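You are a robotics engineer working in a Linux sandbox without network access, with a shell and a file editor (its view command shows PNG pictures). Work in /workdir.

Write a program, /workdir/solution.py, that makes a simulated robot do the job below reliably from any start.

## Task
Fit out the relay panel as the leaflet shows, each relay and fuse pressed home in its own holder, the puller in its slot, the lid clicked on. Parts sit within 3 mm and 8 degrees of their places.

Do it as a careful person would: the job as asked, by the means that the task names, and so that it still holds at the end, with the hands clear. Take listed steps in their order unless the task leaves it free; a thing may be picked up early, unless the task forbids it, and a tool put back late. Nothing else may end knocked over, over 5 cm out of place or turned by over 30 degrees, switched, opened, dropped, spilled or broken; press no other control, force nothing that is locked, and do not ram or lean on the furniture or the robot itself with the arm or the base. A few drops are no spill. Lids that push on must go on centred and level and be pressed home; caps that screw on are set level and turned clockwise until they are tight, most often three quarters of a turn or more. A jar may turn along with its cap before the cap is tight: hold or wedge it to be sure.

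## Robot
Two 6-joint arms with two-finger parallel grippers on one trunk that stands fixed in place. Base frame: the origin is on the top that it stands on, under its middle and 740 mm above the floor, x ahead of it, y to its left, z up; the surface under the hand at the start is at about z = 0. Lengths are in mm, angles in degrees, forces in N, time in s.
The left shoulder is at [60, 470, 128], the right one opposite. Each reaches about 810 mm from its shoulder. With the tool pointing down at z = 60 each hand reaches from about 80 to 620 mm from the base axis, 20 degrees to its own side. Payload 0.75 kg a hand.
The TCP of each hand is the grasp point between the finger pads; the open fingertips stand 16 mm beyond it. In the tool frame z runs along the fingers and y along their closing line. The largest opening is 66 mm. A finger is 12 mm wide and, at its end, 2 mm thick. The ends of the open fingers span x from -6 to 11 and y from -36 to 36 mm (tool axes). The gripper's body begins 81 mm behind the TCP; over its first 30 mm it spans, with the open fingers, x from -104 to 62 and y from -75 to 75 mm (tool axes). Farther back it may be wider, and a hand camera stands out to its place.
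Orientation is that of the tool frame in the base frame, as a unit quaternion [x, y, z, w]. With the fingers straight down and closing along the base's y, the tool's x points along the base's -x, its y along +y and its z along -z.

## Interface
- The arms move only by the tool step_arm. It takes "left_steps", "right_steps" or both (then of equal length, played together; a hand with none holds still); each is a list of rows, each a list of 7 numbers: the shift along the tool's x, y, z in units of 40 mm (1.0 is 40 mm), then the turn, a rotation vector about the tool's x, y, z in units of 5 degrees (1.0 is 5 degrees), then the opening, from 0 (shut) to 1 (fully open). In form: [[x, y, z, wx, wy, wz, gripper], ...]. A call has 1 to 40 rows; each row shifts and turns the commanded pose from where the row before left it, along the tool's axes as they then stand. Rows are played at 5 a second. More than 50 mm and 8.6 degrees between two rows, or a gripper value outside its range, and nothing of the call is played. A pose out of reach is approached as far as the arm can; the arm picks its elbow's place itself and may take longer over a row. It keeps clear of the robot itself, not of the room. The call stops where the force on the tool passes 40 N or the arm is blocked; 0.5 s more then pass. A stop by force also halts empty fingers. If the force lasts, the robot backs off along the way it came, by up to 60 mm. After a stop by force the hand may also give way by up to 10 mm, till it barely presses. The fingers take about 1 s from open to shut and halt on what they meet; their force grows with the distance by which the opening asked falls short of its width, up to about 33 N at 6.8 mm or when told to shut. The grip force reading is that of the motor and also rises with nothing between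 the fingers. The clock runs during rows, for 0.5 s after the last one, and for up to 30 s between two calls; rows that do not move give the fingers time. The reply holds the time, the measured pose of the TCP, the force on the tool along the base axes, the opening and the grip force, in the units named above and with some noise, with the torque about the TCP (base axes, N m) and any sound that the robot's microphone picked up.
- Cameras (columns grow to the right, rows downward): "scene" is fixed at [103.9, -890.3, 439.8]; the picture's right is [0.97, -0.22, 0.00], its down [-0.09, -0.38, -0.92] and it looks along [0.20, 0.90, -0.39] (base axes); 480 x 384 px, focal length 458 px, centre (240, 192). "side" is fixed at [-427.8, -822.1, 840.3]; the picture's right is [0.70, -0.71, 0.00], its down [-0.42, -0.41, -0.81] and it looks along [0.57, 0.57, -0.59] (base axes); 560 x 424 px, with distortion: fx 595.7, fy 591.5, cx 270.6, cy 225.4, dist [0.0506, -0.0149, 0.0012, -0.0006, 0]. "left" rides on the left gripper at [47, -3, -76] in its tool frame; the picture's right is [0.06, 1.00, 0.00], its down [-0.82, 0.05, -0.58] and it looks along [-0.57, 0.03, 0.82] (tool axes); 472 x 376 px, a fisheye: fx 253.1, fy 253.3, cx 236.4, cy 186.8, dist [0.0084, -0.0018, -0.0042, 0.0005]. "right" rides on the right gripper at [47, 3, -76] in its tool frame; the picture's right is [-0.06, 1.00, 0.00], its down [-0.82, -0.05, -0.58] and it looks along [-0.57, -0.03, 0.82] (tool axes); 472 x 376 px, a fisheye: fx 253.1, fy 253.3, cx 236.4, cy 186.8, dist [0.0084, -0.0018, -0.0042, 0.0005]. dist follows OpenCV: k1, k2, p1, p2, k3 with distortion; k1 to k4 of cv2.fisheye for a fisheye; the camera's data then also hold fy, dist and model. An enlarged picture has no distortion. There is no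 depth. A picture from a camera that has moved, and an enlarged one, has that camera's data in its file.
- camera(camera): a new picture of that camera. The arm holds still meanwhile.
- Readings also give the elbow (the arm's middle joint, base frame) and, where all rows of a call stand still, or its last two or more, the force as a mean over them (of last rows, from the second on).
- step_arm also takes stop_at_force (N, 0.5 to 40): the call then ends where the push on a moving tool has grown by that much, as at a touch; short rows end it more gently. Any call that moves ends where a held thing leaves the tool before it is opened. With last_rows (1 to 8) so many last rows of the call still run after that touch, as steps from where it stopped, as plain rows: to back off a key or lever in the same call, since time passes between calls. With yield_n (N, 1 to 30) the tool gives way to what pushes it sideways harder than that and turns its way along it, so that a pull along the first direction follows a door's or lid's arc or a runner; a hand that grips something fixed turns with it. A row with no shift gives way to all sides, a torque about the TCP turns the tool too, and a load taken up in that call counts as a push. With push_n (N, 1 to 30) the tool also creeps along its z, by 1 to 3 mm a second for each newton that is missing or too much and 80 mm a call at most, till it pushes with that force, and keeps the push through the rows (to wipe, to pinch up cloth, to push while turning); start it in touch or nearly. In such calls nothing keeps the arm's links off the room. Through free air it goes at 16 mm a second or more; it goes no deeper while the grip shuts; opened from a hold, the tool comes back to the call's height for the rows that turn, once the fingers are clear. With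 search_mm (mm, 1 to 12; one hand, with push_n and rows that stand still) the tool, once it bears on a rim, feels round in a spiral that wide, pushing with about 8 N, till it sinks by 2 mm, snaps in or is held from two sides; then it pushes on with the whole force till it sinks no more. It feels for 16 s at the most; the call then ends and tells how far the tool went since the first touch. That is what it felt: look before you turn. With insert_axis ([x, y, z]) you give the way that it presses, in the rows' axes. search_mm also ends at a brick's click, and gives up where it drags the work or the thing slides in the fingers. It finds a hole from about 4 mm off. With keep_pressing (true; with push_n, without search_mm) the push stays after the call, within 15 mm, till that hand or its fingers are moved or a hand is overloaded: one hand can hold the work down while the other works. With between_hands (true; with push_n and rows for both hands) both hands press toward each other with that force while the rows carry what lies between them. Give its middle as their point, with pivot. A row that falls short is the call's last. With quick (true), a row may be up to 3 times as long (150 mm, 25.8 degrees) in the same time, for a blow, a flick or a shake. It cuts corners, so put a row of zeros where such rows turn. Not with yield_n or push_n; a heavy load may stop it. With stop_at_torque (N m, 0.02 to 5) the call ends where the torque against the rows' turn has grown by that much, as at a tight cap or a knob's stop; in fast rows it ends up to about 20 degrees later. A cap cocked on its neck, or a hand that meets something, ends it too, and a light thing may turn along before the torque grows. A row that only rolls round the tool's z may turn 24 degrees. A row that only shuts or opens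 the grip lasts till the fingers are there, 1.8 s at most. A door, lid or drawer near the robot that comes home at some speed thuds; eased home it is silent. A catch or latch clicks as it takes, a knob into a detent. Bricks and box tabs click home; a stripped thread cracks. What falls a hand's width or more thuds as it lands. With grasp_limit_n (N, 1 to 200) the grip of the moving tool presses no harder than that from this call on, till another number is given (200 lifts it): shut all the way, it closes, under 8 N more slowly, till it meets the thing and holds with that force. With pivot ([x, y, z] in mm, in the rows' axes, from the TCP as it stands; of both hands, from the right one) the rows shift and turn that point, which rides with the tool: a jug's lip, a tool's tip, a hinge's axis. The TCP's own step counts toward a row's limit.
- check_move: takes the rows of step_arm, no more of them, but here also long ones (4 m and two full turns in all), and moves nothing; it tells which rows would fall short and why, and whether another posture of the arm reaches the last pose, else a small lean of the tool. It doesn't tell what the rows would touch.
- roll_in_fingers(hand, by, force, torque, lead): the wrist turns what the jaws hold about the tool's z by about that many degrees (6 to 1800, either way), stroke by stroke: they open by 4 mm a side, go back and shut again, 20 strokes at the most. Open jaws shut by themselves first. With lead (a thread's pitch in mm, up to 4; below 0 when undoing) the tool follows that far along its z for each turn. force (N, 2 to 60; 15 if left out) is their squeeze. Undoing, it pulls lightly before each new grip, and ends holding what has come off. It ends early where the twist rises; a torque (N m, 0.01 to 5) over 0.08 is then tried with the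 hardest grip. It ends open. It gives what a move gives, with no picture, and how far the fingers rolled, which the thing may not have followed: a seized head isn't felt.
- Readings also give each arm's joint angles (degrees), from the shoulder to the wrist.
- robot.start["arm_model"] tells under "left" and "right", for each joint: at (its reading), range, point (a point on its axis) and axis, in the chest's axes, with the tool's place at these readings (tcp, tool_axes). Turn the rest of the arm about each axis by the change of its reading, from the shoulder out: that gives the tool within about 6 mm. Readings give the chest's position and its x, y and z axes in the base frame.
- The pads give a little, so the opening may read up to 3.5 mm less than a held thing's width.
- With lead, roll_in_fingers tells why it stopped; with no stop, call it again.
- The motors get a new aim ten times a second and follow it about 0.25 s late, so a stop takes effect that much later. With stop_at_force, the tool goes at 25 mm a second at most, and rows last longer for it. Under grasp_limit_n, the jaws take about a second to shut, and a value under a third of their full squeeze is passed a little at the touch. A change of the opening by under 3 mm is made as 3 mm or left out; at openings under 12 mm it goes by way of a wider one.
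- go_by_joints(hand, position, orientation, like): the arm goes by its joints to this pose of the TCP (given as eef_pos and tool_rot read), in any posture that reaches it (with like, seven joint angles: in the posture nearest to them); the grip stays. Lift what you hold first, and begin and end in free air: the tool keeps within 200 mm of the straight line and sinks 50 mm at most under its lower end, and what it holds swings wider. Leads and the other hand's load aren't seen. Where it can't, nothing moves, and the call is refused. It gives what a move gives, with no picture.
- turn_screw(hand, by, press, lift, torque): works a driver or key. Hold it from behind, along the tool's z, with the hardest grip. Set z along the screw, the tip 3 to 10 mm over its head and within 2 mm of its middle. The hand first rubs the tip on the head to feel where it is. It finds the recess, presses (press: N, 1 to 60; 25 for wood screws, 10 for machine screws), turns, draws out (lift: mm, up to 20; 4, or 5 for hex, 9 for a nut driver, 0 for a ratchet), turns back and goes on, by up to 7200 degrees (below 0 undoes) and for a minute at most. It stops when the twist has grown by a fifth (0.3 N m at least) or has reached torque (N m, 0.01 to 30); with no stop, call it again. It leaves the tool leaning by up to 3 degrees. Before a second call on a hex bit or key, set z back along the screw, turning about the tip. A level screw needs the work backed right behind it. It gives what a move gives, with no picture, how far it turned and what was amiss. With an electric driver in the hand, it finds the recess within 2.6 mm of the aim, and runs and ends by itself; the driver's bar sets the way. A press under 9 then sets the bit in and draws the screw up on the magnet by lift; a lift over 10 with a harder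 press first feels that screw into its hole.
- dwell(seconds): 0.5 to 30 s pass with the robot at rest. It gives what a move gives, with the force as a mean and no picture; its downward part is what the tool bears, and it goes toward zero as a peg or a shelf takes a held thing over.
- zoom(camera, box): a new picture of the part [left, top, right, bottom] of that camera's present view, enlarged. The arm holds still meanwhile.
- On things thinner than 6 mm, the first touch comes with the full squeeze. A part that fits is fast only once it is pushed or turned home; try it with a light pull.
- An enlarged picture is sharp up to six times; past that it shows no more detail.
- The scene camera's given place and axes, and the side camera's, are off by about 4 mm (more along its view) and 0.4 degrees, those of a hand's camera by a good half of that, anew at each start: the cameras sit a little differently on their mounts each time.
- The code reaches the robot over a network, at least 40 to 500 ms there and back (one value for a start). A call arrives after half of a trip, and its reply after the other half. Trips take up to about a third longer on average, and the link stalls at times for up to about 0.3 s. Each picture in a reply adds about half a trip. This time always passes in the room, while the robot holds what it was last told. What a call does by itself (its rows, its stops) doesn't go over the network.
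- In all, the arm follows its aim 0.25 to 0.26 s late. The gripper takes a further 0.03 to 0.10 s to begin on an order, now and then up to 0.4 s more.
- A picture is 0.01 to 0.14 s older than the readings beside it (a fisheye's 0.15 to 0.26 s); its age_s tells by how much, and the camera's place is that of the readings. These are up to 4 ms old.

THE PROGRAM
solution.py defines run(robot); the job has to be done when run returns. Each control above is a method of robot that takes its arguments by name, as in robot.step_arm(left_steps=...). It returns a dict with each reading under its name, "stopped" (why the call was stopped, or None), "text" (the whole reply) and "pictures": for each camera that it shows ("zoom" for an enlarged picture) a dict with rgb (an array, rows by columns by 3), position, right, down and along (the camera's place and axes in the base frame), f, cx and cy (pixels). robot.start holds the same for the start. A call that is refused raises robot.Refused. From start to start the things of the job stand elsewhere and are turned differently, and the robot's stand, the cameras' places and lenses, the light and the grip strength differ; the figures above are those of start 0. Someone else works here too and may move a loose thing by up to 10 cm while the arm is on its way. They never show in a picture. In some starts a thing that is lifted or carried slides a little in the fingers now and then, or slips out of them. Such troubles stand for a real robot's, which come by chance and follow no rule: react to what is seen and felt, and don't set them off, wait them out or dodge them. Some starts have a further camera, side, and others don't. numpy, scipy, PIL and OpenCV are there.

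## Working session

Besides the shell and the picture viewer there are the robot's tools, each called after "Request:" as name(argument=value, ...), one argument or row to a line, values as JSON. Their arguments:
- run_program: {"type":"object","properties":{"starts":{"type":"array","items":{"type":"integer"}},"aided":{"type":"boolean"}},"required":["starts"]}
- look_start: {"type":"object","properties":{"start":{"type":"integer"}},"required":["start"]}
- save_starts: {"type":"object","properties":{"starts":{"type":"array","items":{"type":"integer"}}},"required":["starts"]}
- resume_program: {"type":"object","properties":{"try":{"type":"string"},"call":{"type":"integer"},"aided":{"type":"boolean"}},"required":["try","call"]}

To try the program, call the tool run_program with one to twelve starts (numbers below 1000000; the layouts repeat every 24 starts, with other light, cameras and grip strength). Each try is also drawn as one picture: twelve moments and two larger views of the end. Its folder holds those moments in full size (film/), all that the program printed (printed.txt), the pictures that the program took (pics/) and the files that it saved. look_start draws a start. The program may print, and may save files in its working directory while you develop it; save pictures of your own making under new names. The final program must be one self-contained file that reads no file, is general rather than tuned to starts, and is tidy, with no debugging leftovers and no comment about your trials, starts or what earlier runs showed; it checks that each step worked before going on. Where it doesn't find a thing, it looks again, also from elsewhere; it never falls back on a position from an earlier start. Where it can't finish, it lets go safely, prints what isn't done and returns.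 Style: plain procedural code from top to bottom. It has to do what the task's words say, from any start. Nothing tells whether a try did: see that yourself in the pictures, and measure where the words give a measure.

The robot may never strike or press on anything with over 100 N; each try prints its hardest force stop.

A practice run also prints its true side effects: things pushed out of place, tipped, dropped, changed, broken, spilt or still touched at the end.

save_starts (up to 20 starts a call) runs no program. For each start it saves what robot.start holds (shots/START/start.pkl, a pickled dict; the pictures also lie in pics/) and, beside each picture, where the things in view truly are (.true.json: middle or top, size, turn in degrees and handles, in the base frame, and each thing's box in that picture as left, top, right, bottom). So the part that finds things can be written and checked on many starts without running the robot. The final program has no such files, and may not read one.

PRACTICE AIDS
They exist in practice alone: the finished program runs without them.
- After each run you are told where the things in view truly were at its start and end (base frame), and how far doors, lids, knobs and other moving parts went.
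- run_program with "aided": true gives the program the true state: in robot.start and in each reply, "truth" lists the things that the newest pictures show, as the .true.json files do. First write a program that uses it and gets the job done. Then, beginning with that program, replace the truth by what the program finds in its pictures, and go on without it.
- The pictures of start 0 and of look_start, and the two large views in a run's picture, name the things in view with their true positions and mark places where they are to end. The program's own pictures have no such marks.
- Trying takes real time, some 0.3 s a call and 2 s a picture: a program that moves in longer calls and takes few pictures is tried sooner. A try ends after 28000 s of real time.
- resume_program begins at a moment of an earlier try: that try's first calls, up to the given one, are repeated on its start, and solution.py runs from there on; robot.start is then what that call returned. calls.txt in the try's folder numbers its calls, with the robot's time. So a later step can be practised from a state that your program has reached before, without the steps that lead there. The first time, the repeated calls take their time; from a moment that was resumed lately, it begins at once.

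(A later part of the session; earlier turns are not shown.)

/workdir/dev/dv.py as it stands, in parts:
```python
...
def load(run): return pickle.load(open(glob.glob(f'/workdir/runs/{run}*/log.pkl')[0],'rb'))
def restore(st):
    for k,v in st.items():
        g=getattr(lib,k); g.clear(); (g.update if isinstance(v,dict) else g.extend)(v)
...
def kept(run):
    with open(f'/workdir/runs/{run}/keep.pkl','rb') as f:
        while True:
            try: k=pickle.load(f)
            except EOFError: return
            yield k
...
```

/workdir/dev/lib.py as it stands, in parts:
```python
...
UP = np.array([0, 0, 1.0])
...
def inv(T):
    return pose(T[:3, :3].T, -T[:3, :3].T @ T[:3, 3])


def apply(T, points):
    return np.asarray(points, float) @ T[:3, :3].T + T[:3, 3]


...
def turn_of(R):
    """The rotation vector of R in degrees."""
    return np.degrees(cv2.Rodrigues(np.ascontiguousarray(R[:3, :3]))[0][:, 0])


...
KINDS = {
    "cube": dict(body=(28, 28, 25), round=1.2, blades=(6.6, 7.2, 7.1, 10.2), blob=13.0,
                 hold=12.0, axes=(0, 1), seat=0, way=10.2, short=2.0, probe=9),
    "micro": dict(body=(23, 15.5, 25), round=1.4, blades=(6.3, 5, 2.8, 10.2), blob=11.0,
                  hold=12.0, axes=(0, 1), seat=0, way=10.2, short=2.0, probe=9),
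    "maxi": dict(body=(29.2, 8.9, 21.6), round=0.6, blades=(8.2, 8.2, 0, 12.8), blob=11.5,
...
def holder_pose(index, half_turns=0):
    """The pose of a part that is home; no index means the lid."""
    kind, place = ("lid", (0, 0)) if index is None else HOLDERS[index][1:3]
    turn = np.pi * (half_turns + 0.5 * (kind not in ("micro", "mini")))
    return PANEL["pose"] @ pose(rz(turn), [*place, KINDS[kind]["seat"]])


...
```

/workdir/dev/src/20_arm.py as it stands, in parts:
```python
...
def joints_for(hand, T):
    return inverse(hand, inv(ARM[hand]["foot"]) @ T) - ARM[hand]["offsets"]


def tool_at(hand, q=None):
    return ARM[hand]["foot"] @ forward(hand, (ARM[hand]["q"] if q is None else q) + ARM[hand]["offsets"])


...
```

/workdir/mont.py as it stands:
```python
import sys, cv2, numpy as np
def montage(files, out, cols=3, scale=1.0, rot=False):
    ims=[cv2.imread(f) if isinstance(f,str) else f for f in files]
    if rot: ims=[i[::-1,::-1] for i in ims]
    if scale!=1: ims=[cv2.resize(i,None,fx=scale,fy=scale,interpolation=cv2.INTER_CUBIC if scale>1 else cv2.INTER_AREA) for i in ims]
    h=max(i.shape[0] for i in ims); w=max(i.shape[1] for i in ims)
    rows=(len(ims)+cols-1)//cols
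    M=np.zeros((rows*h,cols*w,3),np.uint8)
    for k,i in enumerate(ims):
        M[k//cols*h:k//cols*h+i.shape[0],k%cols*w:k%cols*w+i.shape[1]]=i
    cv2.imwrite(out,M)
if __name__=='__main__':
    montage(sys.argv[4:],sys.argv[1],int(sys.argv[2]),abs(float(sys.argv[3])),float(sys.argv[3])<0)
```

```bash
cd /workdir/dev; cat src/65_plan.py src/40_room.py
```

```text
# ---------------------------------------------------------------- choosing grips and places
# A part lies on its side, so it is taken with the tool leaning far over its head. Then it hangs
# blades down from a tool that leans the other way. If it doesn't lie right for that, it is moved first.

FINGERTIP = lattice([-1.8, 8.2], [0], [16])
CHANCE = np.random.default_rng(0)


def joint_cost(hand, T, rise):
    """Little if the joints are far from their ends at a pose and above it; infinite if they can't get there."""
    q = joints_for(hand, T)
    if not within_limits(q):
        return np.inf
    q = np.array([q, joints_for(hand, shifted(T, UP * rise))])
    spare = np.degrees(np.minimum(q - JOINT_LOW, JOINT_HIGH - q)).min(0)
    return float(np.exp(-spare / 7).sum()) if np.all(spare > 0) else np.inf


def room_cost(hand, T, opening, boxes):
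    """Little if the hand has room at a pose, where its tips may touch what lies under them; infinite if not."""
    points, raised = hand_points(opening), shifted(T, 2 * UP)
    margins, q = 0.06 * (16 - points[:, 2]), joints_for(hand, raised)
    if not within_limits(q) or clearance(hand, q, boxes, points, margins) < 1.2:
        return np.inf
    return 1.5 * np.exp(-(distances(apply(raised, points), boxes) - margins).min() / 5)


def allowed(hand, T, opening=33):
    """Whether the robot lets the hand come so near its own foot."""
    if from_foot(hand, apply(T, hand_points(opening))) > 155:
        return True
    start, above = ARM[hand]["q"], joints_for(hand, shifted(T, 100 * UP))
    poses = [ARM[hand]["command"]] + [forward(hand, start + (above - start) * share) for share in np.linspace(0.2, 1, 5)]
    poses.append(forward(hand, joints_for(hand, shifted(T, -4 * UP))))
    rows = [row_between(A, B, 0.5) for A, B in zip(poses, poses[1:])]
    return "robot's body" not in LINK["robot"].check_move(**{hand + "_steps": rows})["text"]


def grip_pose(kind, P, R, point):
    """The tool pose whose pads hold a point of a part, raised if the fingertips would be lower than the part."""
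    T = pose(R, apply(P, point) - R @ PAD)
    lowest = apply(P, part_points(kind))[:, 2].min()
    return shifted(T, UP * max(0, lowest - 0.3 - apply(T, FINGERTIP)[:, 2].min()))


def grip_width(kind, in_hand):
    w, t, body = KINDS[kind]["body"]
    return (w, t, body + blade_block(kind)[2])[int(np.abs(in_hand[1, :3]).argmax())]


def best_opening(hand, T, width, boxes):
    """The cost of taking or leaving a part at a pose, and how far to open for it."""
    if distances(apply(shifted(T, 2 * UP), hand_points(width - 3)[:2 * len(FINGER)]), boxes).min() < 1:
        return np.inf, width
    roomy = room_cost(hand, T, width + 10, boxes)
    return (roomy, width + 10) if roomy < np.inf else (room_cost(hand, T, width + 5.5, boxes) + 1, width + 5.5)


def setting_cost(hand, kind, goal, in_hand, boxes):
    T = shifted(goal, UP * KINDS[kind]["short"]) @ inv(in_hand)
    cost = joint_cost(hand, T, 45)
    return cost + room_cost(hand, T, grip_width(kind, in_hand) + 6, boxes) if cost < np.inf else cost


def direct_plans(kind, P, index, boxes):
    """The ways to take a part and set it home in one go, cheapest first: cost, hand, tool pose, opening, goal."""
    plans, upright = [], P[2, 2] > 0.9
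    tilts = {0: 0, 15: 0.1, -15: 0.2, 27: 0.3, -27: 0.5, 38: 0.5, -38: 0.8} if upright else {38: 0, 44: 0.3, 33: 0.7, -48: 2, 27: 0.2, 25: 0.3, 23.5: 0.4}
    for axis in KINDS[kind]["axes"]:
        for yaw in ((90, 270), (0, 180))[axis]:
            for tilt, dislike in tilts.items():
                R = P[:3, :3] @ tool_turn(yaw, tilt)
                if R[2, 2] > (-0.35 if P[2, 3] > 19 else -0.5) or abs(R[2, 1]) > 0.1:
                    continue
                T = grip_pose(kind, P, R, UP * KINDS[kind]["hold"])
                for hand in HANDS:
                    reach = joint_cost(hand, T, 45)
                    for goal in [holder_pose(index, k) for k in (0, 1)] if reach < np.inf else []:
                        setting = setting_cost(hand, kind, goal, inv(T) @ P, boxes)
                        if setting < np.inf:
                            taking, opening = best_opening(hand, T, KINDS[kind]["body"][axis], boxes)
                            plans.append((dislike + reach + setting + taking, hand, T, opening, goal))
    return sorted((plan for plan in plans if plan[0] < np.inf), key=lambda plan: plan[0])


def moving_grips(kind, P, boxes):
    """The ways to take a part just to move it, cheapest first: cost, hand, tool pose, opening."""
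    size, grips = KINDS[kind]["body"], []
    top = apply(P, part_points(kind))[:, 2].max()
    for axis, sign in [(axis, sign) for axis in range(3) for sign in (1, -1) if abs(P[2, axis]) < 0.62]:
        y = sign * P[:3, axis]
        z = (y[2] * y - UP) / np.sqrt(1 - y[2] ** 2)
        middle = UP * (size[2] - blade_block(kind)[2] * (axis == 2)) / 2
        along = np.cross(y, z) @ P[:3, :3]
        for tilt in (0, 15, -15, 30, -30, 42, -42, -50, -56):
            R = np.stack([np.cross(y, z), y, z], 1) @ ry(np.radians(tilt))
            for hand in HANDS:
                for slide, lift in ((0, 0), (0, 2), (0.2, 0), (-0.2, 0), (0, 5), (0.2, 3), (-0.2, 3), (0, 9)):
                    T = shifted(grip_pose(kind, P, R, middle + slide * along * size), lift * UP)
                    reach = joint_cost(hand, T, 30)
                    if reach == np.inf:
                        break
                    taking, opening = best_opening(hand, T, grip_width(kind, inv(T) @ P), boxes)
                    if taking < np.inf and apply(T, FINGERTIP)[:, 2].min() < top - 3:
                        grips.append((reach + taking + abs(tilt) / 50 + 3 * (axis == 2) + 3 * abs(slide) + lift / 5, hand, T, opening))
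                        break
    return sorted(grips, key=lambda grip: grip[0])


def put_pose(kind, S, in_hand):
    """The tool pose that lays a part down, or lets it fall a very little; None if the fingers are in the way."""
    T = S @ inv(in_hand)
    sunk = max(0, floor_at(middle_of(kind, S)) - 0.3 - apply(T, FINGERTIP)[:, 2].min())
    return shifted(T, UP * sunk) if sunk < 3.5 and T[2, 2] < -0.5 else None


def resting_spots(part, boxes):
    """Free places on the table. A large fuse may also lie on a rack, where the tool can lean farther over it."""
    spots = lattice(np.arange(90, 480, 12), np.arange(-480, 481, 12), [0])
    spots = spots[distances(spots + 8 * UP, boxes) > KINDS[part["kind"]]["blob"] + 25]
    taken = [other["place"] for other in PARTS if other is not part and other["place"] is not None]
    for frame, half in ROOM["racks"] if part["kind"] == "maxi" else []:
        tops = apply(frame, lattice(np.arange(-18, -3, 2), np.linspace(-1, 1, 40) * (half[1] - 28), half[2:]))
        spots = np.concatenate([spots, tops[np.linalg.norm(tops[:, None] - taken, axis=2).min(1) > 45]])
    return spots


def resting_plan(part, index, grips, boxes):
    """The best of the grips (cost, hand, pose in the hand, ...) and a free place from which the part can go home."""
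    kind, here, spots = part["kind"], part["place"], resting_spots(part, boxes)
    plans, makeshifts = [], []
    for x, y, floor in spots[CHANCE.integers(len(spots), size=4000)]:
        S = lying(kind, x, y, floor, CHANCE.uniform(0, 360), kind in ("cube", "micro", "puller") and CHANCE.random() < 0.5)
        if kind == "puller" and CHANCE.random() < 0.5:
            S = pose(rz(CHANCE.uniform(0, 2 * np.pi)), [x, y, 0])
        puts = []
        for grip in grips:
            for side in (S, S @ pose(rz(np.pi), 0)):
                T = put_pose(kind, side, grip[2])
                if T is not None and np.linalg.norm(T[:2, 3] - shoulder(grip[1])[:2]) > 220:
                    turned = np.degrees(np.arccos(np.clip(side[2, :3] @ part["pose"][2, :3], -1, 1)))
                    puts.append((grip[0] + joint_cost(grip[1], T, 30) + turned / 60 + np.hypot(x - here[0], y - here[1]) / 400, grip, T, side))
        for cost, grip, T, side in sorted(puts, key=lambda put: put[0])[:2]:
            cost += room_cost(grip[1], T, grip_width(kind, grip[2]) + 10, boxes) if cost < np.inf else 0
            if cost < np.inf:
                onward = direct_plans(kind, side, index, boxes)
                if onward:
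                    plans.append((cost + 2 * onward[0][0] + floor / 17, grip, T, side))
                makeshifts.append((cost + min(joint_cost(other_than(grip[1]), T, 30), 3) + abs(y) / 40, grip, T, side))
                break
        if len(plans) >= 30:
            break
    return min(plans or makeshifts, key=lambda plan: plan[0], default=None)


def fingertip_poses(spot, hands, boxes, onward=0.0):
    """The poses that put shut fingertips on a spot and let them go on by a shift, best first: hand, pose, point of touch."""
    corners, choices = lattice([-1.8, 8.2], [-2, 2], [16]), []
    for hand in hands:
        for yaw, tilt, lean in lattice(range(0, 360, 45), [0, 10, -10, 20, -20, 30, -30, 40], [0, 15, -15]):
            R = PANEL["pose"][:3, :3] @ tool_turn(yaw, tilt, lean)
            point = corners[corners @ R[2] < (corners @ R[2]).min() + 0.1].mean(0)
            T = pose(R, spot - R @ point)
            cost = joint_cost(hand, T, 35) + abs(tilt) / 30 + abs(lean) / 12 + yaw % 90 / 60 + 0.5 * hands.index(hand)
            if cost < np.inf:
                choices.append((cost + np.abs(joints_for(hand, T) - ARM[hand]["q"]).max() / 4, hand, T, point))
    for _, hand, T, point in sorted(choices, key=lambda choice: choice[0]):
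        if all(room_cost(hand, shifted(T, onward * share), 0, boxes) < np.inf for share in (0, 0.5, 1)) and allowed(hand, T, 0):
            yield hand, T, point

# ---------------------------------------------------------------- keeping clear
# Everything on the table is a box: a pose and half sizes.

TABLE_END, TABLE_BACK = 598.0, 710.0
ROOM = {}
PARTS = []


def box(frame, low, high):
    low, high = np.array(low, float), np.array(high, float)
    return frame @ shifted(np.eye(4), (low + high) / 2), (high - low) / 2


def furnish():
    """Puts the robot's own body and the panel into the room."""
    P, base = PANEL["pose"], np.eye(4)
    ROOM.update(
        body=[box(pose(ry(np.radians(-20)), 0), (-30, -30, 0), (30, 30, 600)), box(base, (-45, -45, 0), (45, 45, 45))]
        + [box(base, (-10, y - 70, 0), (130, y + 70, 170)) for y in (470, -470)]
        + [box(pose(rz(turn), [60, y, 0]), (-100, -42, 0), (100, 42, 20)) for y in (470, -470) for turn in np.arange(4) * np.pi / 4],
        panel=[box(P, (-68, -116, -34), (68, 116, -6)), box(P, (-64, -112, -6), (64, 112, COLLAR_HEIGHT))],
        plate=[box(P, (-74.5, -145, -34), (74.5, 145, -28))],
        bolts=[box(P, (x - 5.5, y - 5.5, -28), (x + 5.5, y + 5.5, -24)) for x in (-60, 60) for y in (-133, 133)],
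        glands=[box(P, (68, y - 8, -26), (84, y + 8, -9)) for y in (70, 35, -61)])


def finger_section(z):
    """The finger's x range, and its inner and outer face counted from the pad, at a height along the tool."""
    back = 16 - z
    return (max(-1.8 - 0.38 * back, -27), 8.2 + 0.21 * back if back < 52 else 28), (0.05 * back, min(2 + 0.35 * back, 25))


def finger_points():
    points = []
    for z in (16, 13, 10, 6, 2, -3, -8, -14, -20, -28, -36, -44, -52, -62, -72):
        xs, ys = finger_section(z)
        points += [lattice(np.linspace(*xs, 4), ys, [z]), lattice(xs, [np.mean(ys)], [z])]
    return np.concatenate(points)


FINGER = finger_points()
PALM = np.concatenate([
    lattice([-27, 0, 27], np.linspace(-75, 75, 9), [-79, -100]),
    lattice([62], [-10, 10], [-82]), lattice([52], [-10, 10], [-70]), lattice([40], [-10, 10], [-79]),
    lattice([-101], [-23, 0, 23], [-96]), lattice([-111], [-23, 0, 23], [-118]), lattice([-80], [-23, 0, 23], [-105, -130]),
    lattice([-60], [-23, 23], [-113]),
    [[45 * np.cos(a), 45 * np.sin(a), z] for a in np.arange(8) * np.pi / 4 for z in (-135, -175, -220)]])


def hand_points(opening):
    half = FINGER + [0, opening / 2, 0]
    return np.concatenate([half, half * [1, -1, 1], PALM])


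def part_boxes(part):
    """The boxes of a part, or one that surely holds it if only its place is known."""
    (w, t, body), (x, y, length) = KINDS[part["kind"]]["body"], blade_block(part["kind"])
    if part["pose"] is None:
        half, height = body / 2 + 0.7 * length + 3, w if part["kind"] == "micro" else t
        return [box(shifted(np.eye(4), part["place"]), (-half, -half, -t / 2), (half, half, height - t / 2 + 2))]
    return [box(part["pose"], (-w / 2, -t / 2, 0), (w / 2, t / 2, body)), box(part["pose"], (-x, -y, -length), (x, y, 0))]


def arm_boxes(hand, q):
    _, roots, _ = chain(hand, q + ARM[hand]["offsets"])
    T, boxes = tool_at(hand, q), []
    for low, high in zip(roots[1:3], roots[2:4]):
        axes = np.linalg.svd([high - low])[2].T
        boxes.append((pose(axes, (low + high) / 2), np.array([175, 40, 40.0])))
    return boxes + [box(T, (-27, -45, -79), (28, 45, 16)), box(T, (-30, -75, -135), (30, 75, -79)),
                    box(T, (-111, -25, -135), (62, 25, -70)), box(T, (-45, -45, -235), (45, 45, -135))]


def obstacles(without=None, more=(), loose=True):
    boxes = [b for group in ROOM.values() for b in group] + list(more)
    for part in PARTS if loose else []:
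        if part is not without and part["place"] is not None:
            boxes += part_boxes(part)
    frames = np.array([inv(frame) for frame, _ in boxes])
    return frames[:, :3, :3], frames[:, :3, 3], np.array([half for _, half in boxes])


def box_distance(local, half):
    out = np.abs(local) - half
    return np.linalg.norm(np.maximum(out, 0), axis=-1) + np.minimum(out.max(-1), 0)


def distances(points, boxes, within=60.0):
    """Each point's distance to the nearest box, up to a limit."""
    R, t, half = boxes
    middle = (points.min(0) + points.max(0)) / 2
    near = box_distance(R @ middle + t, half) < np.linalg.norm(points.max(0) - middle) + within
    if not near.any():
        return np.full(len(points), within)
    local = points @ R[near].transpose(0, 2, 1) + t[near, None]
    return np.minimum(box_distance(local, half[near, None]).min(0), within)


def from_foot(hand, points):
    return np.linalg.norm(points - shoulder(hand) * [1, 1, 0], axis=1).min()


def clearance(hand, q, boxes, points, margins=0.0):
    """How near the tool's points and the arm come to the boxes, the table, or walls that may stand around it."""
    _, roots, T = chain(hand, q + ARM[hand]["offsets"])
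    tool = apply(ARM[hand]["foot"] @ T, points)
    forearm = np.linspace(roots[2], roots[3], 8)
    return min((np.minimum(distances(tool, boxes), tool[:, 2]) - margins).min(),
               distances(forearm, boxes, 110).min() - 50, from_foot(hand, tool) - 112,
               TABLE_END - np.abs(tool[:, 1]).max(), TABLE_END - 45 - np.abs(forearm[:, 1]).max(), TABLE_BACK - tool[:, 0].max())


def way_to(hand, goal, boxes, points, margin):
    """Joint angles to pass through so that the hand keeps clear of everything; None if there is no such way."""
    start = ARM[hand]["q"]
    ends = [(q, tool_at(hand, q)[:3, 3], clearance(hand, q, boxes, points)) for q in (start, goal)]

    def is_clear(a, b):
        for q in joint_path(hand, a, b, 20, 5):
            here = tool_at(hand, q)[:3, 3]
            needed = min([margin] + [room - 1 + 0.15 * np.linalg.norm(here - place) for _, place, room in ends])
            if clearance(hand, q, boxes, points) < needed:
                return False
        return True

    def raised(q, by):
        T = tool_at(hand, q)
        for inward in (0, 0.5, 1.5):
            toward = (shoulder(hand) - T[:3, 3]) * [1, 1, 0]
            above = joints_for(hand, shifted(T, by * (UP + inward * toward / np.linalg.norm(toward))))
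            if within_limits(above):
                return above
        return q

    home = home_joints(hand)
    routes = [[goal]]
    for by in (40, 90, 160):
        first, last = raised(start, by), raised(goal, by)
        routes += [[first, goal], [last, goal], [first, last, goal]]
    routes += [[first, home, last, goal], [home, goal]]
    for route in routes:
        if all(is_clear(a, b) for a, b in zip([start] + route, route)):
            return route
    return None


def other_than(hand):
    return HANDS[1 - HANDS.index(hand)]


def travel(hand, T, held=None, rest=1, margin=22.0, beside=False):
    """Takes the hand through free air to a pose, beside the other arm or with that one sent home first."""
    goal, other = joints_for(hand, T), other_than(hand)
    if not within_limits(goal):
        return False
    if not beside and np.abs(ARM[other]["q"] - home_joints(other))[:3].max() > 0.1:
        go_home(other)
    points = hand_points(max(ARM[hand]["width"], 66 * ARM[hand]["grip"]))
    if held is not None:
        points = np.concatenate([points, apply(held["in_hand"], part_points(held["kind"]))])
    route = way_to(hand, goal, obstacles(held, arm_boxes(other, ARM[other]["q"])), points, margin)
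    if route is None:
        return False
    path = [q for a, b in zip([ARM[hand]["q"]] + route, route) for q in joint_path(hand, a, b)]
    if follow(hand, path, rest):
        return True
    resync(hand)
    return False


def home_joints(hand):
    return joints_for(hand, pose(DOWN, [290, 450 * SIDE[hand], 250]))


def go_home(hand):
    return travel(hand, tool_at(hand, home_joints(hand)), rest=0, beside=True)


def viewing(target, R, distance, aim=(-0.66, 0, 0.75)):
    """The tool pose that has the target so far before the camera, just beyond the fingertips."""
    return pose(R, np.asarray(target) - R @ (np.array(aim) * distance + LENS))


def go_to_view(hand, target, distance, unlike=(), slant=0.0):
    """Puts the camera over a point, as nearly upright (or at the given slant) as the arm and the room allow."""
    boxes, points, choices = obstacles(), hand_points(66), []
    ARM[hand]["grip"] = 1.0
    for yaw in range(0, 360, 20):
        for tilt in (-10, 5, 20, 32, 42, 55):
            for lean in (0, -20, 20):
                for far in (1.0, 1.4):
                    T = viewing(target, tool_turn(yaw, tilt, lean), distance * far)
                    q = joints_for(hand, T)
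                    if within_limits(q, 2):
                        ray = (apply(T, LENS) - target) / (distance * far)
                        cost = abs(np.degrees(np.arccos(min(ray[2], 1))) - slant) + 50 * (far - 1)
                        cost += 0.25 * np.degrees(np.abs(q - ARM[hand]["q"])).max()
                        cost += sum(max(0, 80 - 200 * np.linalg.norm(ray - seen)) for seen in unlike)
                        choices.append((cost, len(choices), T, q, ray))
    for _, _, T, q, ray in sorted(choices)[:150]:
        if clearance(hand, q, boxes, points) > 24 and travel(hand, T, rest=2):
            return ray
    return None
```

```bash
cd /workdir; cat runs/027_start*/printed.txt | tail -20; cat dev/dv.py; cat > dev/a1.py <<'E'
import sys,pickle
sys.path.insert(0,'/workdir/dev')
from dv import *
run=sys.argv[1]
K=list(kept(run))
log=pickle.load(open(f'/workdir/runs/{run}/log.pkl','rb'))['log']
marks=[k for k in K if k['name']=='mark']
restore(marks[0]['st'])
prev=None
for k in K:
    if k['name']=='mark': print('---',k['index'])
    if k['name']!='inspect': continue
    p=k['pics'][0]; h=p['hand']; Tm=tool_at(h,p['q']); Tv=k['tool']
    tip=apply(k['T'],-KINDS[k['kind']]['blades'][3]*UP)
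    e=apply(Tv@inv(Tm),tip)-tip
    dq=np.degrees(joints_for(h,Tv)-p['q'])
    F=[l for l in log if l['n']<=k['n'] and l['name']=='step_arm' and h+'_steps' in l['kw']][-1]['r'][h+'_contact_force']
    print(k['n'],h,k['kind'],'z',round(tip[2]-34,1),'e',e.round(1),'rot',turn_of(Tv@inv(Tm)).round(2).tolist(),'dq',dq.round(2).tolist(),'F',np.round(F))
E
python3 dev/a1.py 027_start0 | head -60
```

```text
calls 1037 clock 1148 real 1252 cpu 55
calls 868 clock 1187 real 1175 cpu 49
import sys,pickle,glob; sys.path.insert(0,'/workdir'); sys.path.insert(0,'/workdir/dev')
import lib
from lib import *
from mont import montage
np.set_printoptions(precision=2,suppress=True,linewidth=200)
def load(run): return pickle.load(open(glob.glob(f'/workdir/runs/{run}*/log.pkl')[0],'rb'))
def restore(st):
    for k,v in st.items():
        g=getattr(lib,k); g.clear(); (g.update if isinstance(v,dict) else g.extend)(v)
def bgr(p,g=1): return np.ascontiguousarray((255*(p['rgb'][...,::-1]/255.)**g).astype(np.uint8))
def line(im,p,C,X,col,s=1):
    uv=(project(p,apply(inv(C),X))+.5)*s-.5
    cv2.polylines(im,[np.round(uv*16).astype(np.int32)],False,col,1,cv2.LINE_AA,4)
def setup(run):
    D=load(run); restore(pickle.load(open('/workdir/dev/st.pkl','rb'))[int(run[9:])] if run.startswith('012') else [k for k in D['keep'] if k['name']=='state'][-1]['st'])
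    for k in D['keep']:
        if 'pic' in k: k['pic'].setdefault('opening',66.)
    for h in HANDS:
        if 'tint' not in ARM[h]: ARM[h]['tint']=table_tint([k['pic'] for k in D['keep'] if k['name'] in('cal','survey') and k['pic']['hand']==h])
    return D
def mapim(M,s=1): 
    im=np.uint8(np.clip(M[::-1,::-1,::-1]*190,0,255)); return np.ascontiguousarray(im if s==1 else cv2.resize(im,None,fx=s,fy=s,interpolation=cv2.INTER_CUBIC))

KIND={h[0]:h[1] for h in HOLDERS}
def colour(n): return 'white' if 'puller' in n else n.split()[-2]
def overlay(view,kind,T,span=60,size=200,g=.8):
    p=view['picture']; C=view['camera']; c=middle_of(kind,T); x=apply(inv(C),c); uv=project(p,x); k=size/(p['f']*span/np.linalg.norm(x))
    M=np.array([[k,0,size/2-k*uv[0]],[0,k,size/2-k*uv[1]]]); im=cv2.warpAffine(bgr(p,g),M,(size,size),flags=cv2.INTER_AREA if k<1 else cv2.INTER_CUBIC)
    m,a,l,o,rim,bl=seen_edges(kind,apply(inv(T),C[:3,3]))
    for mi,ai,li,r,b in zip(m,a,l,rim,bl):
        e=project(p,apply(inv(C)@T,[mi-ai*li*.3,mi+ai*li*.3]))@M[:,:2].T+M[:,2]
        cv2.line(im,*[tuple(int(v) for v in np.round(q*16)) for q in e],(0,255,0) if r else (255,0,255) if b else (255,255,0),1,cv2.LINE_AA,4)
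    return im
def kept(run):
    with open(f'/workdir/runs/{run}/keep.pkl','rb') as f:
        while True:
            try: k=pickle.load(f)
            except EOFError: return
            yield k
def rgb(p):
    if 'rgb' not in p: p['rgb']=cv2.imdecode(p['jpg'],1)
    return p
--- 16
107 left mini z 15.1 e [ 0.3 -0.4  0.1] rot [-0.0, -0.01, -0.0] dq [-0.02, 0.08, -0.16, -0.04, 0.07, 0.04] F [ 0. -1.  2.]
141 left mini z -0.4 e [ 0.4 -0.5 -0.3] rot [0.0, 0.0, 0.03] dq [-0.0, 0.13, -0.16, -0.05, 0.02, 0.07] F [ 0. -6.  5.]
149 left mini z -0.7 e [ 0.5 -0.9  0. ] rot [0.0, 0.0, 0.24] dq [0.06, 0.14, -0.25, -0.32, -0.04, 0.54] F [-2. -5. 11.]
160 left mini z 12.8 e [ 0.4 -0.1  0. ] rot [0.0, 0.0, 0.03] dq [-0.03, 0.04, -0.08, -0.02, 0.04, 0.03] F [ 0. -0. -4.]
191 left mini z 0.2 e [ 0.4 -0.3 -0.1] rot [0.02, 0.01, -0.0] dq [-0.03, 0.14, -0.26, 0.0, 0.13, -0.02] F [ 1. -4.  8.]
199 left mini z -0.4 e [ 0.3 -0.5 -0.1] rot [0.01, 0.0, 0.01] dq [-0.01, 0.18, -0.32, -0.01, 0.15, 0.02] F [ 1. -4. 11.]
209 left mini z 14.0 e [ 0.4  0.  -0.1] rot [0.01, 0.0, -0.0] dq [-0.04, 0.06, -0.09, 0.01, 0.04, -0.04] F [ 0. -0. -3.]
222 left mini z 0.6 e [ 0.1 -0.3 -0.3] rot [0.02, 0.0, 0.0] dq [0.0, 0.13, -0.17, -0.01, 0.07, 0.01] F [ 3. -3.  5.]
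231 left mini z -3.6 e [ 0.4 -0.7 -0.3] rot [0.02, 0.01, -0.01] dq [-0.02, 0.24, -0.39, -0.0, 0.17, -0.01] F [ 3. -7. 12.]
242 left mini z 11.8 e [ 0.3 -0.1 -0. ] rot [0.01, 0.0, 0.01] dq [-0.02, 0.07, -0.13, 0.0, 0.07, -0.01] F [ 0. -1. -3.]
255 left mini z 0.5 e [ 0.2 -0.5 -0. ] rot [0.02, 0.0, 0.01] dq [0.0, 0.15, -0.28, -0.01, 0.15, 0.02] F [ 1. -6.  6.]
265 left mini z 0.5 e [ 0.2 -0.5 -0.4] rot [0.02, 0.0, 0.01] dq [0.0, 0.18, -0.25, -0.01, 0.08, 0.03] F [-1.  2. 12.]
276 left mini z 20.1 e [ 0.2 -0.4 -0. ] rot [0.0, 0.0, -0.0] dq [-0.01, 0.13, -0.23, -0.0, 0.1, 0.0] F [ 2. -8. -1.]
292 left mini z 0.7 e [ 0.2 -0.3 -0.3] rot [0.02, 0.01, -0.01] dq [-0.01, 0.14, -0.2, -0.0, 0.09, -0.01] F [ 1. -2.  7.]
302 left mini z 0.6 e [ 0.2 -0.5 -0.2] rot [0.01, 0.01, -0.01] dq [-0.0, 0.19, -0.3, -0.0, 0.14, 0.0] F [ 4. -8. 15.]
313 left mini z 14.6 e [ 0.3 -0.1 -0.2] rot [0.01, 0.0, 0.0] dq [-0.03, 0.1, -0.14, 0.0, 0.06, -0.02] F [ 1. -3. -2.]
331 left mini z -0.1 e [ 0.4 -0.4 -0.1] rot [0.01, -0.0, 0.02] dq [-0.01, 0.13, -0.22, -0.02, 0.09, 0.03] F [ 2. -4.  5.]
343 left mini z -3.7 e [-0.3 -0.9  0. ] rot [0.01, -0.0, -0.01] dq [0.07, 0.16, -0.31, -0.04, 0.14, 0.1] F [ 4. -8. 15.]
354 left mini z 11.9 e [ 0.5 -0.2 -0. ] rot [0.01, 0.0, -0.0] dq [-0.04, 0.09, -0.16, 0.01, 0.08, -0.03] F [ 1. -2. -3.]
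370 left mini z -0.4 e [ 0.3 -0.5 -0. ] rot [0.01, 0.0, 0.02] dq [-0.01, 0.17, -0.31, -0.01, 0.16, 0.03] F [  3. -10.   5.]
381 left mini z -3.2 e [ 0.3 -0.5 -0.3] rot [0.02, 0.01, -0.0] dq [-0.01, 0.19, -0.31, -0.0, 0.14, 0.01] F [ 1. -1. 14.]
392 left mini z 8.9 e [ 0.4 -0.2 -0.1] rot [0.01, 0.01, -0.01] dq [-0.03, 0.12, -0.21, 0.01, 0.1, -0.03] F [ 1. -0. -2.]
405 left mini z 0.1 e [ 0.3 -0.4 -0.2] rot [0.02, 0.01, -0.0] dq [-0.01, 0.19, -0.33, -0.0, 0.16, -0.01] F [ 2. -4.  6.]
413 left mini z -0.0 e [ 0.3 -0.4 -0.1] rot [0.02, 0.01, -0.01] dq [-0.01, 0.2, -0.37, 0.0, 0.2, -0.02] F [ 2. -4. 12.]
--- 3
475 right micro z 14.7 e [-0.2  0.5  0. ] rot [0.01, 0.0, -0.02] dq [0.07, 0.02, -0.03, -0.02, -0.05, 0.09] F [0. 1. 2.]
499 right micro z -1.6 e [-0.2  0.3 -0.2] rot [-0.01, 0.0, -0.02] dq [0.06, 0.04, -0.01, -0.0, -0.07, 0.06] F [ -4. -11.   5.]
505 right micro z -4.2 e [-0.1  0.6 -0.2] rot [-0.01, 0.0, -0.01] dq [0.08, 0.07, -0.07, -0.03, -0.05, 0.1] F [-1. -7. 11.]
514 right micro z 8.9 e [ 0.1 -0.   0. ] rot [0.0, 0.02, -0.04] dq [-0.01, 0.0, -0.01, -0.0, -0.0, 0.05] F [-0. -0. -4.]
540 right micro z -1.0 e [-0.1  0.6  0.1] rot [0.0, 0.02, -0.02] dq [0.08, 0.03, -0.08, -0.05, -0.03, 0.15] F [-0. -7.  6.]
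548 right micro z -4.5 e [-0.4  0.5 -0.3] rot [-0.0, 0.01, -0.02] dq [0.11, 0.04, 0.01, 0.06, -0.1, 0.03] F [-1.  0.  8.]
557 right micro z 10.0 e [-0.3  0.1 -0.2] rot [0.0, 0.01, -0.04] dq [0.05, -0.02, 0.07, 0.06, -0.09, 0.01] F [-1. -0. -3.]
577 right micro z -0.5 e [-0.2  0.2 -0. ] rot [0.0, 0.01, -0.03] dq [0.05, -0.01, 0.02, 0.02, -0.05, 0.04] F [-1. -2.  5.]
586 right micro z -0.4 e [-0.2  0.2  0.1] rot [0.0, 0.01, -0.02] dq [0.05, -0.01, 0.0, -0.0, -0.03, 0.07] F [-0. -1. 14.]
597 right micro z 17.1 e [-0.2  0.1 -0.1] rot [-0.0, -0.03, -0.02] dq [0.05, -0.01, 0.04, 0.02, -0.08, -0.0] F [-0.  0. -3.]
608 right micro z -0.3 e [-0.2  0.1  0.1] rot [0.01, 0.02, -0.07] dq [0.04, -0.03, 0.04, 0.02, -0.06, 0.08] F [-2. -2.  5.]
617 right micro z -0.1 e [-0.1  0.6  0.2] rot [0.0, 0.02, -0.04] dq [0.09, 0.02, -0.08, -0.07, -0.03, 0.2] F [ 4.  2. 13.]
628 right micro z 15.5 e [-0.1  0.2 -0. ] rot [0.0, -0.02, -0.03] dq [0.05, 0.0, 0.01, 0.01, -0.07, 0.04] F [ 0. -1. -3.]
642 right micro z -0.5 e [-0.4 -0.1  0. ] rot [0.0, 0.01, 0.0] dq [0.03, -0.06, 0.09, 0.04, -0.02, -0.02] F [-0. -2.  5.]
651 right micro z -0.3 e [-0.2  0.6  0. ] rot [0.0, 0.01, -0.06] dq [0.1, 0.02, -0.04, -0.01, -0.09, 0.14] F [ 3.  2. 14.]
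662 right micro z 12.9 e [-0.2  0.1 -0.1] rot [-0.02, -0.02, -0.03] dq [0.05, -0.02, 0.04, -0.01, -0.08, 0.05] F [-1. -0. -4.]
687 right micro z -1.8 e [0.  0.1 0. ] rot [0.01, 0.02, 0.01] dq [0.0, 0.02, -0.04, -0.01, 0.03, 0.02] F [ -4. -14.   5.]
695 right micro z -3.5 e [-0.1  0.9  0.3] rot [0.01, 0.0, -0.03] dq [0.12, 0.03, -0.12, -0.1, -0.05, 0.24] F [ 6. -6. 14.]
704 right micro z 11.3 e [-0.1  0.3  0.2] rot [0.02, 0.01, -0.08] dq [0.05, -0.03, -0.01, -0.02, -0.06, 0.13] F [ 1.  0. -3.]
715 right micro z -0.2 e [-0.4 -0.   0.2] rot [-0.19, -0.0, -0.01] dq [0.1, -0.11, -0.02, -0.33, -0.16, 0.4] F [-1. -1.  5.]
725 right micro z -3.6 e [-0.3  0.6  0.4] rot [-0.26, 0.01, -0.04] dq [0.21, -0.1, -0.14, -0.48, -0.28, 0.68] F [ 3.  5. 10.]
735 right micro z 9.7 e [-0.2  0.2 -0.3] rot [-0.04, -0.02, -0.03] dq [0.06, 0.01, 0.02, 0.04, -0.09, -0.02] F [ 0. -1. -4.]
752 right micro z -0.3 e [-0.3  0.5  0.3] rot [-0.19, 0.01, -0.03] dq [0.17, -0.08, -0.1, -0.37, -0.21, 0.53] F [ 0. -1.  6.]
760 right micro z -0.3 e [-0.2  0.2  0. ] rot [-0.16, 0.01, -0.09] dq [0.12, -0.06, -0.03, -0.2, -0.21, 0.34] F [ 2.  2. 12.]
--- 12
817 left mini z 10.1 e [ 0.7 -0.1 -0.1] rot [0.01, -0.01, -0.01] dq [-0.08, 0.07, -0.11, -0.06, 0.07, 0.0] F [-1.  0.  1.]
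843 left mini z -0.1 e [ 0.5 -0.3  0.1] rot [0.01, -0.01, 0.01] dq [-0.03, 0.06, -0.14, -0.15, 0.06, 0.14] F [-3.  6.  5.]
853 left mini z -0.1 e [ 0.3 -0.4 -0.2] rot [0.02, -0.01, -0.0] dq [-0.0, 0.1, -0.11, -0.06, 0.01, 0.05] F [ 1. -0. 15.]
864 left mini z 12.6 e [0.7 0.  0.1] rot [-0.0, -0.0, -0.01] dq [-0.09, 0.04, -0.09, -0.01, 0.08, -0.06] F [-0.  0. -4.]
893 left mini z 0.6 e [ 0.3 -0.1  0.1] rot [0.0, 0.0, 0.01] dq [-0.03, 0.03, -0.08, -0.03, 0.05, 0.03] F [-4.  6.  6.]
902 left mini z 0.8 e [ 0.6 -0.3 -0.1] rot [0.0, 0.0, 0.03] dq [-0.04, 0.08, -0.13, -0.04, 0.05, 0.03] F [-0.  0. 14.]
913 left mini z 15.9 e [0.4 0.  0.1] rot [-0.0, 0.01, -0.01] dq [-0.06, 0.03, -0.05, 0.04, 0.06, -0.08] F [ 1. -0. -3.]
930 left mini z -0.0 e [ 0.3 -0.2 -0. ] rot [0.0, 0.01, -0.01] dq [-0.03, 0.06, -0.09, 0.02, 0.05, -0.04] F [ 4. -7.  8.]
939 left mini z -2.5 e [ 0.4 -0.5 -0.1] rot [0.01, 0.01, -0.01] dq [-0.02, 0.11, -0.17, 0.0, 0.08, -0.02] F [ 1.  1. 15.]
```

```bash
cd /workdir; cat > dev/a2.py <<'E'
import sys,pickle
sys.path.insert(0,'/workdir/dev')
from dv import *
run=sys.argv[1]
K=list(kept(run))
log=pickle.load(open(f'/workdir/runs/{run}/log.pkl','rb'))['log']
marks=[k for k in K if k['name']=='mark']
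restore(marks[0]['st'])
first=None
for k in K:
    if k['name']=='mark': print('---',k['index']); first=None; idx=k['index']
    if k['name']!='inspect': continue
    p=k['pics'][0]; h=p['hand']; Tv=k['tool']; ih=inv(Tv)@k['T']
    if first is None: first=ih; G=min([holder_pose(idx,j) for j in (0,1)],key=lambda G:np.linalg.norm(turn_of(inv(G)@k['T'])))
    tip=-KINDS[k['kind']]['blades'][3]*UP
    d=inv(first)@ih
    F=[l for l in log if l['n']<=k['n'] and l['name']=='step_arm' and h+'_steps' in l['kw']][-1]['r'][h+'_contact_force']
    rel=inv(G)@k['T']
    print(k['n'],len(k['pics']),'m %.2f'%k['merit'],'tip',(apply(rel,tip)-tip).round(1),'rot',turn_of(rel).round(1),'| slip tip',(apply(d,tip)-tip).round(1),'pad',(apply(d,UP*KINDS[k['kind']]['hold'])-UP*KINDS[k['kind']]['hold']).round(1),'rot',turn_of(d).round(1),'Fz',round(F[2]))
E
python3 dev/a2.py 027_start0 | head -50
```

```text
--- 16
107 2 m 0.83 tip [ 1.9 -0.1 21.7] rot [-2.2 -0.5  0.1] | slip tip [-0. -0. -0.] pad [0. 0. 0.] rot [0. 0. 0.] Fz 2
141 2 m 0.85 tip [1.  0.4 6.2] rot [ 4.4 -0.4 -0.8] | slip tip [-0.2  1.7 -0.1] pad [-0.2  0.2 -0.2] rot [ 6.2 -0.  -0. ] Fz 5
149 2 m 0.85 tip [1.2 0.4 5.9] rot [-1.4 -0.5 -0.8] | slip tip [-0.2 -0.   0.4] pad [-0.2 -0.1  0.4] rot [ 0.3  0.  -0. ] Fz 11
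160 2 m 0.91 tip [ 0.7 -2.5 19.4] rot [-22.2   0.5  -1. ] | slip tip [-0.2 -6.6  2.5] pad [-0.2 -1.4  1.5] rot [-21.8  -0.    0. ] Fz -4
191 2 m 0.86 tip [ 2.8 -1.6  6.8] rot [ 1.2 -0.4 -0.4] | slip tip [-0.1 -6.3  2.4] pad [-0.1 -1.4  1.5] rot [-20.   -0.1   0. ] Fz 8
199 2 m 0.78 tip [ 0.7 -1.5  6.2] rot [-0.3 -0.3 -0.1] | slip tip [-0.5 -6.5  2.9] pad [-0.6 -1.4  2. ] rot [-21.4  -0.    0.1] Fz 11
209 2 m 0.91 tip [ 0.1 -2.5 20.6] rot [-1.5 -0.2 -0.4] | slip tip [-0.4 -6.7  3. ] pad [-0.5 -1.3  1.9] rot [-22.7  -0.1   0. ] Fz -3
222 2 m 0.64 tip [ 1.  -3.1  7.2] rot [ 1.  -0.1  0.1] | slip tip [-0.7 -6.5  3.1] pad [-0.7 -1.4  2.2] rot [-21.1  -0.1   0. ] Fz 5
231 2 m 0.79 tip [ 0.7 -0.2  3. ] rot [ 5.1 -0.5  0.1] | slip tip [-0.2 -5.   1.2] pad [-0.2 -1.   0.6] rot [-16.5  -0.1   0.2] Fz 12
242 2 m 0.85 tip [ 1.1 -0.8 18.4] rot [-0.2 -0.6 -0.4] | slip tip [-0.1 -6.5  2.9] pad [-0.2 -1.1  1.9] rot [-22.6  -0.1   0. ] Fz -3
255 2 m 0.68 tip [ 2.5 -2.8  7.1] rot [ 1.1 -0.1  0.4] | slip tip [-0.4 -6.3  3.2] pad [-0.4 -1.4  2.3] rot [-20.3  -0.1  -0. ] Fz 6
265 2 m 0.79 tip [ 1.7 -1.8  7.1] rot [-3.1 -0.2  0.4] | slip tip [-0.6 -7.4  3.7] pad [-0.7 -1.5  2.4] rot [-24.6  -0.1  -0. ] Fz 12
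276 2 m 0.89 tip [ 2.2 -0.7 26.7] rot [-0.6  0.1  0.3] | slip tip [-0.1 -6.4  2.9] pad [-0.1 -1.1  1.8] rot [-22.3  -0.2  -0. ] Fz -1
292 2 m 0.78 tip [ 0.1 -0.8  7.3] rot [14.2  0.2  0.1] | slip tip [-0.1 -2.8  2.1] pad [-0.2 -0.6  1.9] rot [-8.8 -0.2 -0. ] Fz 7
302 2 m 0.85 tip [-2.3 -0.9  7.2] rot [14.6  0.2  0.6] | slip tip [-0.4 -2.3  2.1] pad [-0.5 -0.4  1.9] rot [-7.8 -0.1  0.1] Fz 15
313 2 m 0.89 tip [-2.7 -0.2 21.2] rot [6.  0.4 0.2] | slip tip [-0.3 -4.8  2.6] pad [-0.3 -0.5  1.9] rot [-17.6  -0.1  -0.1] Fz -2
331 2 m 0.96 tip [1.5 0.2 6.5] rot [ 4.7 -0.3  0.2] | slip tip [-0.3 -3.4  2. ] pad [-0.3 -0.5  1.7] rot [-11.6  -0.1  -0.1] Fz 5
343 2 m 0.82 tip [-0.7 -0.2  2.9] rot [ 4.  -0.5  0.4] | slip tip [-0.4 -3.5  2.3] pad [-0.4 -0.6  1.9] rot [-11.9  -0.1  -0.1] Fz 15
354 2 m 0.82 tip [-0.7 -0.3 18.5] rot [-7.3 -0.3  0.1] | slip tip [-0.2 -6.5  3.9] pad [-0.2 -0.9  2.7] rot [-23.5  -0.2  -0.2] Fz -3
370 2 m 0.84 tip [1.1 0.2 6.2] rot [2.6 0.  0.3] | slip tip [-0.2 -5.9  3.7] pad [-0.2 -1.   2.9] rot [-20.3  -0.1  -0.2] Fz 5
381 2 m 0.71 tip [-0.8 -2.3  3.4] rot [-9.6  0.1  0.2] | slip tip [-0.5 -9.1  6. ] pad [-0.5 -1.5  3.8] rot [-32.6  -0.   -0.2] Fz 14
392 2 m 0.81 tip [-1.1  0.6 15.5] rot [-4.6  0.1 -0.1] | slip tip [-0.1 -7.6  4.8] pad [-0.1 -1.   3.1] rot [-28.3  -0.2  -0.2] Fz -2
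405 2 m 0.67 tip [-0.3 -3.1  6.7] rot [-2.4 -0.3  0.1] | slip tip [-0.1 -8.   4.8] pad [-0.1 -0.9  2.9] rot [-30.3  -0.2  -0.2] Fz 6
413 2 m 0.66 tip [-1.3 -2.2  6.6] rot [ 2.4 -0.3  0.5] | slip tip [-0.3 -7.2  4.4] pad [-0.3 -1.2  3. ] rot [-25.2  -0.2  -0.1] Fz 12
--- 3
475 2 m 0.88 tip [-0.5 -2.2 24.9] rot [0.4 0.3 0. ] | slip tip [ 0. -0.  0.] pad [-0.  0. -0.] rot [0. 0. 0.] Fz 2
499 2 m 0.78 tip [-0.1  0.3  8.6] rot [ 2.3 -0.6 -1.1] | slip tip [-0.1  0.5  0.2] pad [-0.1 -0.   0.2] rot [ 1.5  0.  -0.2] Fz 5
505 2 m 0.81 tip [-0.7  0.2  6. ] rot [ 4.1 -0.5 -0.8] | slip tip [-0.1  1.3  0.2] pad [-0.1  0.1  0.1] rot [ 3.1 -0.1 -0.2] Fz 11
514 2 m 0.87 tip [-0.6  2.2 19.1] rot [ 4.1 -1.1 -1.4] | slip tip [-0.2  1.3  0.2] pad [-0.1  0.2  0.2] rot [ 3.   0.1 -0.2] Fz -4
540 2 m 0.80 tip [-1.4  0.1  9.2] rot [-0.2  0.7 -0.5] | slip tip [-0.1  1.3  0.1] pad [-0.1  0.1  0.1] rot [ 3.1  0.1 -0.4] Fz 6
548 2 m 0.78 tip [-0.9  1.1  5.7] rot [ 2.2  0.7 -0.1] | slip tip [-0.3  2.6  0.3] pad [-0.2  0.5  0.2] rot [ 5.3  0.3 -0.3] Fz 8
557 2 m 0.84 tip [-0.6 -0.  20.2] rot [1.1 0.4 0.1] | slip tip [-0.3  1.7  0.4] pad [-0.2  0.1  0.3] rot [ 4.   0.3 -0.4] Fz -3
577 2 m 0.85 tip [-0.1 -4.3  9.7] rot [-0.1  0.2 -0.3] | slip tip [-0.2  1.5 -0.1] pad [-0.1  0.  -0.1] rot [ 3.8  0.2 -0.6] Fz 5
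586 2 m 0.83 tip [-1.9 -4.1  9.8] rot [-0.1  0.1 -0.3] | slip tip [-0.3  1.7  0.1] pad [-0.2  0.1  0.1] rot [ 4.1  0.3 -0.6] Fz 14
597 2 m 0.89 tip [ 1.2 -2.4 27.3] rot [-1.6 -0.4  0.1] | slip tip [-0.3  0.9  0.5] pad [-0.2  0.2  0.5] rot [ 1.8  0.3 -0.5] Fz -3
608 2 m 0.80 tip [ 3.4 -2.3  9.9] rot [-0.4 -0.2  0.4] | slip tip [-0.3  0.6 -0. ] pad [-0.2 -0.1 -0. ] rot [ 1.8  0.2 -0.5] Fz 5
617 2 m 0.87 tip [ 0.8 -3.  10.1] rot [ 2.7  0.1 -0.1] | slip tip [-0.1  1.7  0.3] pad [-0.  -0.2  0.2] rot [ 4.9  0.2 -0.7] Fz 13
628 2 m 0.89 tip [ 3.5 -1.5 25.7] rot [ 1.5 -0.2  0.4] | slip tip [-0.4  1.3  0.5] pad [-0.3  0.2  0.5] rot [ 3.   0.4 -0.6] Fz -3
642 2 m 0.85 tip [-0.  -2.5  9.7] rot [-0.8 -0.1 -0.4] | slip tip [-0.5  1.  -0. ] pad [-0.4 -0.1 -0.1] rot [ 2.6  0.3 -0.7] Fz 5
651 2 m 0.82 tip [-1.1 -3.   9.9] rot [-0.1  0.  -1. ] | slip tip [-0.1  1.3  0.2] pad [-0.  -0.   0.1] rot [ 3.3  0.3 -0.8] Fz 14
662 2 m 0.96 tip [ 1.5  1.2 23.1] rot [ 1.4 -0.4 -0.8] | slip tip [-0.2  1.4  0.7] pad [-0.1 -0.   0.6] rot [ 3.7  0.4 -0.8] Fz -4
687 2 m 0.79 tip [-0.2  0.1  8.4] rot [ 5.8 -0.3 -1.6] | slip tip [-0.3  3.7 -0. ] pad [-0.2  0.4 -0.3] rot [ 8.6  0.4 -0.7] Fz 5
695 2 m 0.74 tip [0.4 0.3 6.7] rot [12.7  0.7 -1.7] | slip tip [-0.4  7.1  0.9] pad [-0.2  1.1  0. ] rot [15.6  0.5 -0.7] Fz 14
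704 2 m 0.90 tip [-0.4  0.6 21.5] rot [12.7  0.5 -1.6] | slip tip [-0.3  6.9  1. ] pad [-0.2  1.1  0.2] rot [15.2  0.4 -0.7] Fz -3
715 2 m 0.79 tip [ 3.4 -0.5 10. ] rot [-0.2 -0.4  0.3] | slip tip [-0.3  6.8  1.1] pad [-0.2  1.   0.4] rot [15.   0.4 -0.6] Fz 5
725 2 m 0.77 tip [0.8 0.  6.6] rot [ 0.7 -0.5 -0.2] | slip tip [-0.   6.9  0.9] pad [0.  1.  0.1] rot [15.6  0.2 -0.7] Fz 10
735 2 m 0.86 tip [ 1.4 -0.4 19.9] rot [-0.6 -0.6 -0.5] | slip tip [-0.3  6.5  1.4] pad [-0.2  1.1  0.7] rot [14.1  0.5 -0.7] Fz -4
752 2 m 0.83 tip [-0.7 -3.6  9.9] rot [ 0.   0.8 -0.2] | slip tip [-0.4  6.6  1. ] pad [-0.2  0.9  0.2] rot [14.8  0.6 -0.7] Fz 6
760 2 m 0.80 tip [-1.2 -4.5  9.9] rot [-0.7  0.7 -0.2] | slip tip [-0.3  6.6  1. ] pad [-0.1  1.   0.3] rot [14.6  0.5 -0.7] Fz 12Exception ignored on flushing sys.stdout:
BrokenPipeError: [Errno 32] Broken pipe
```

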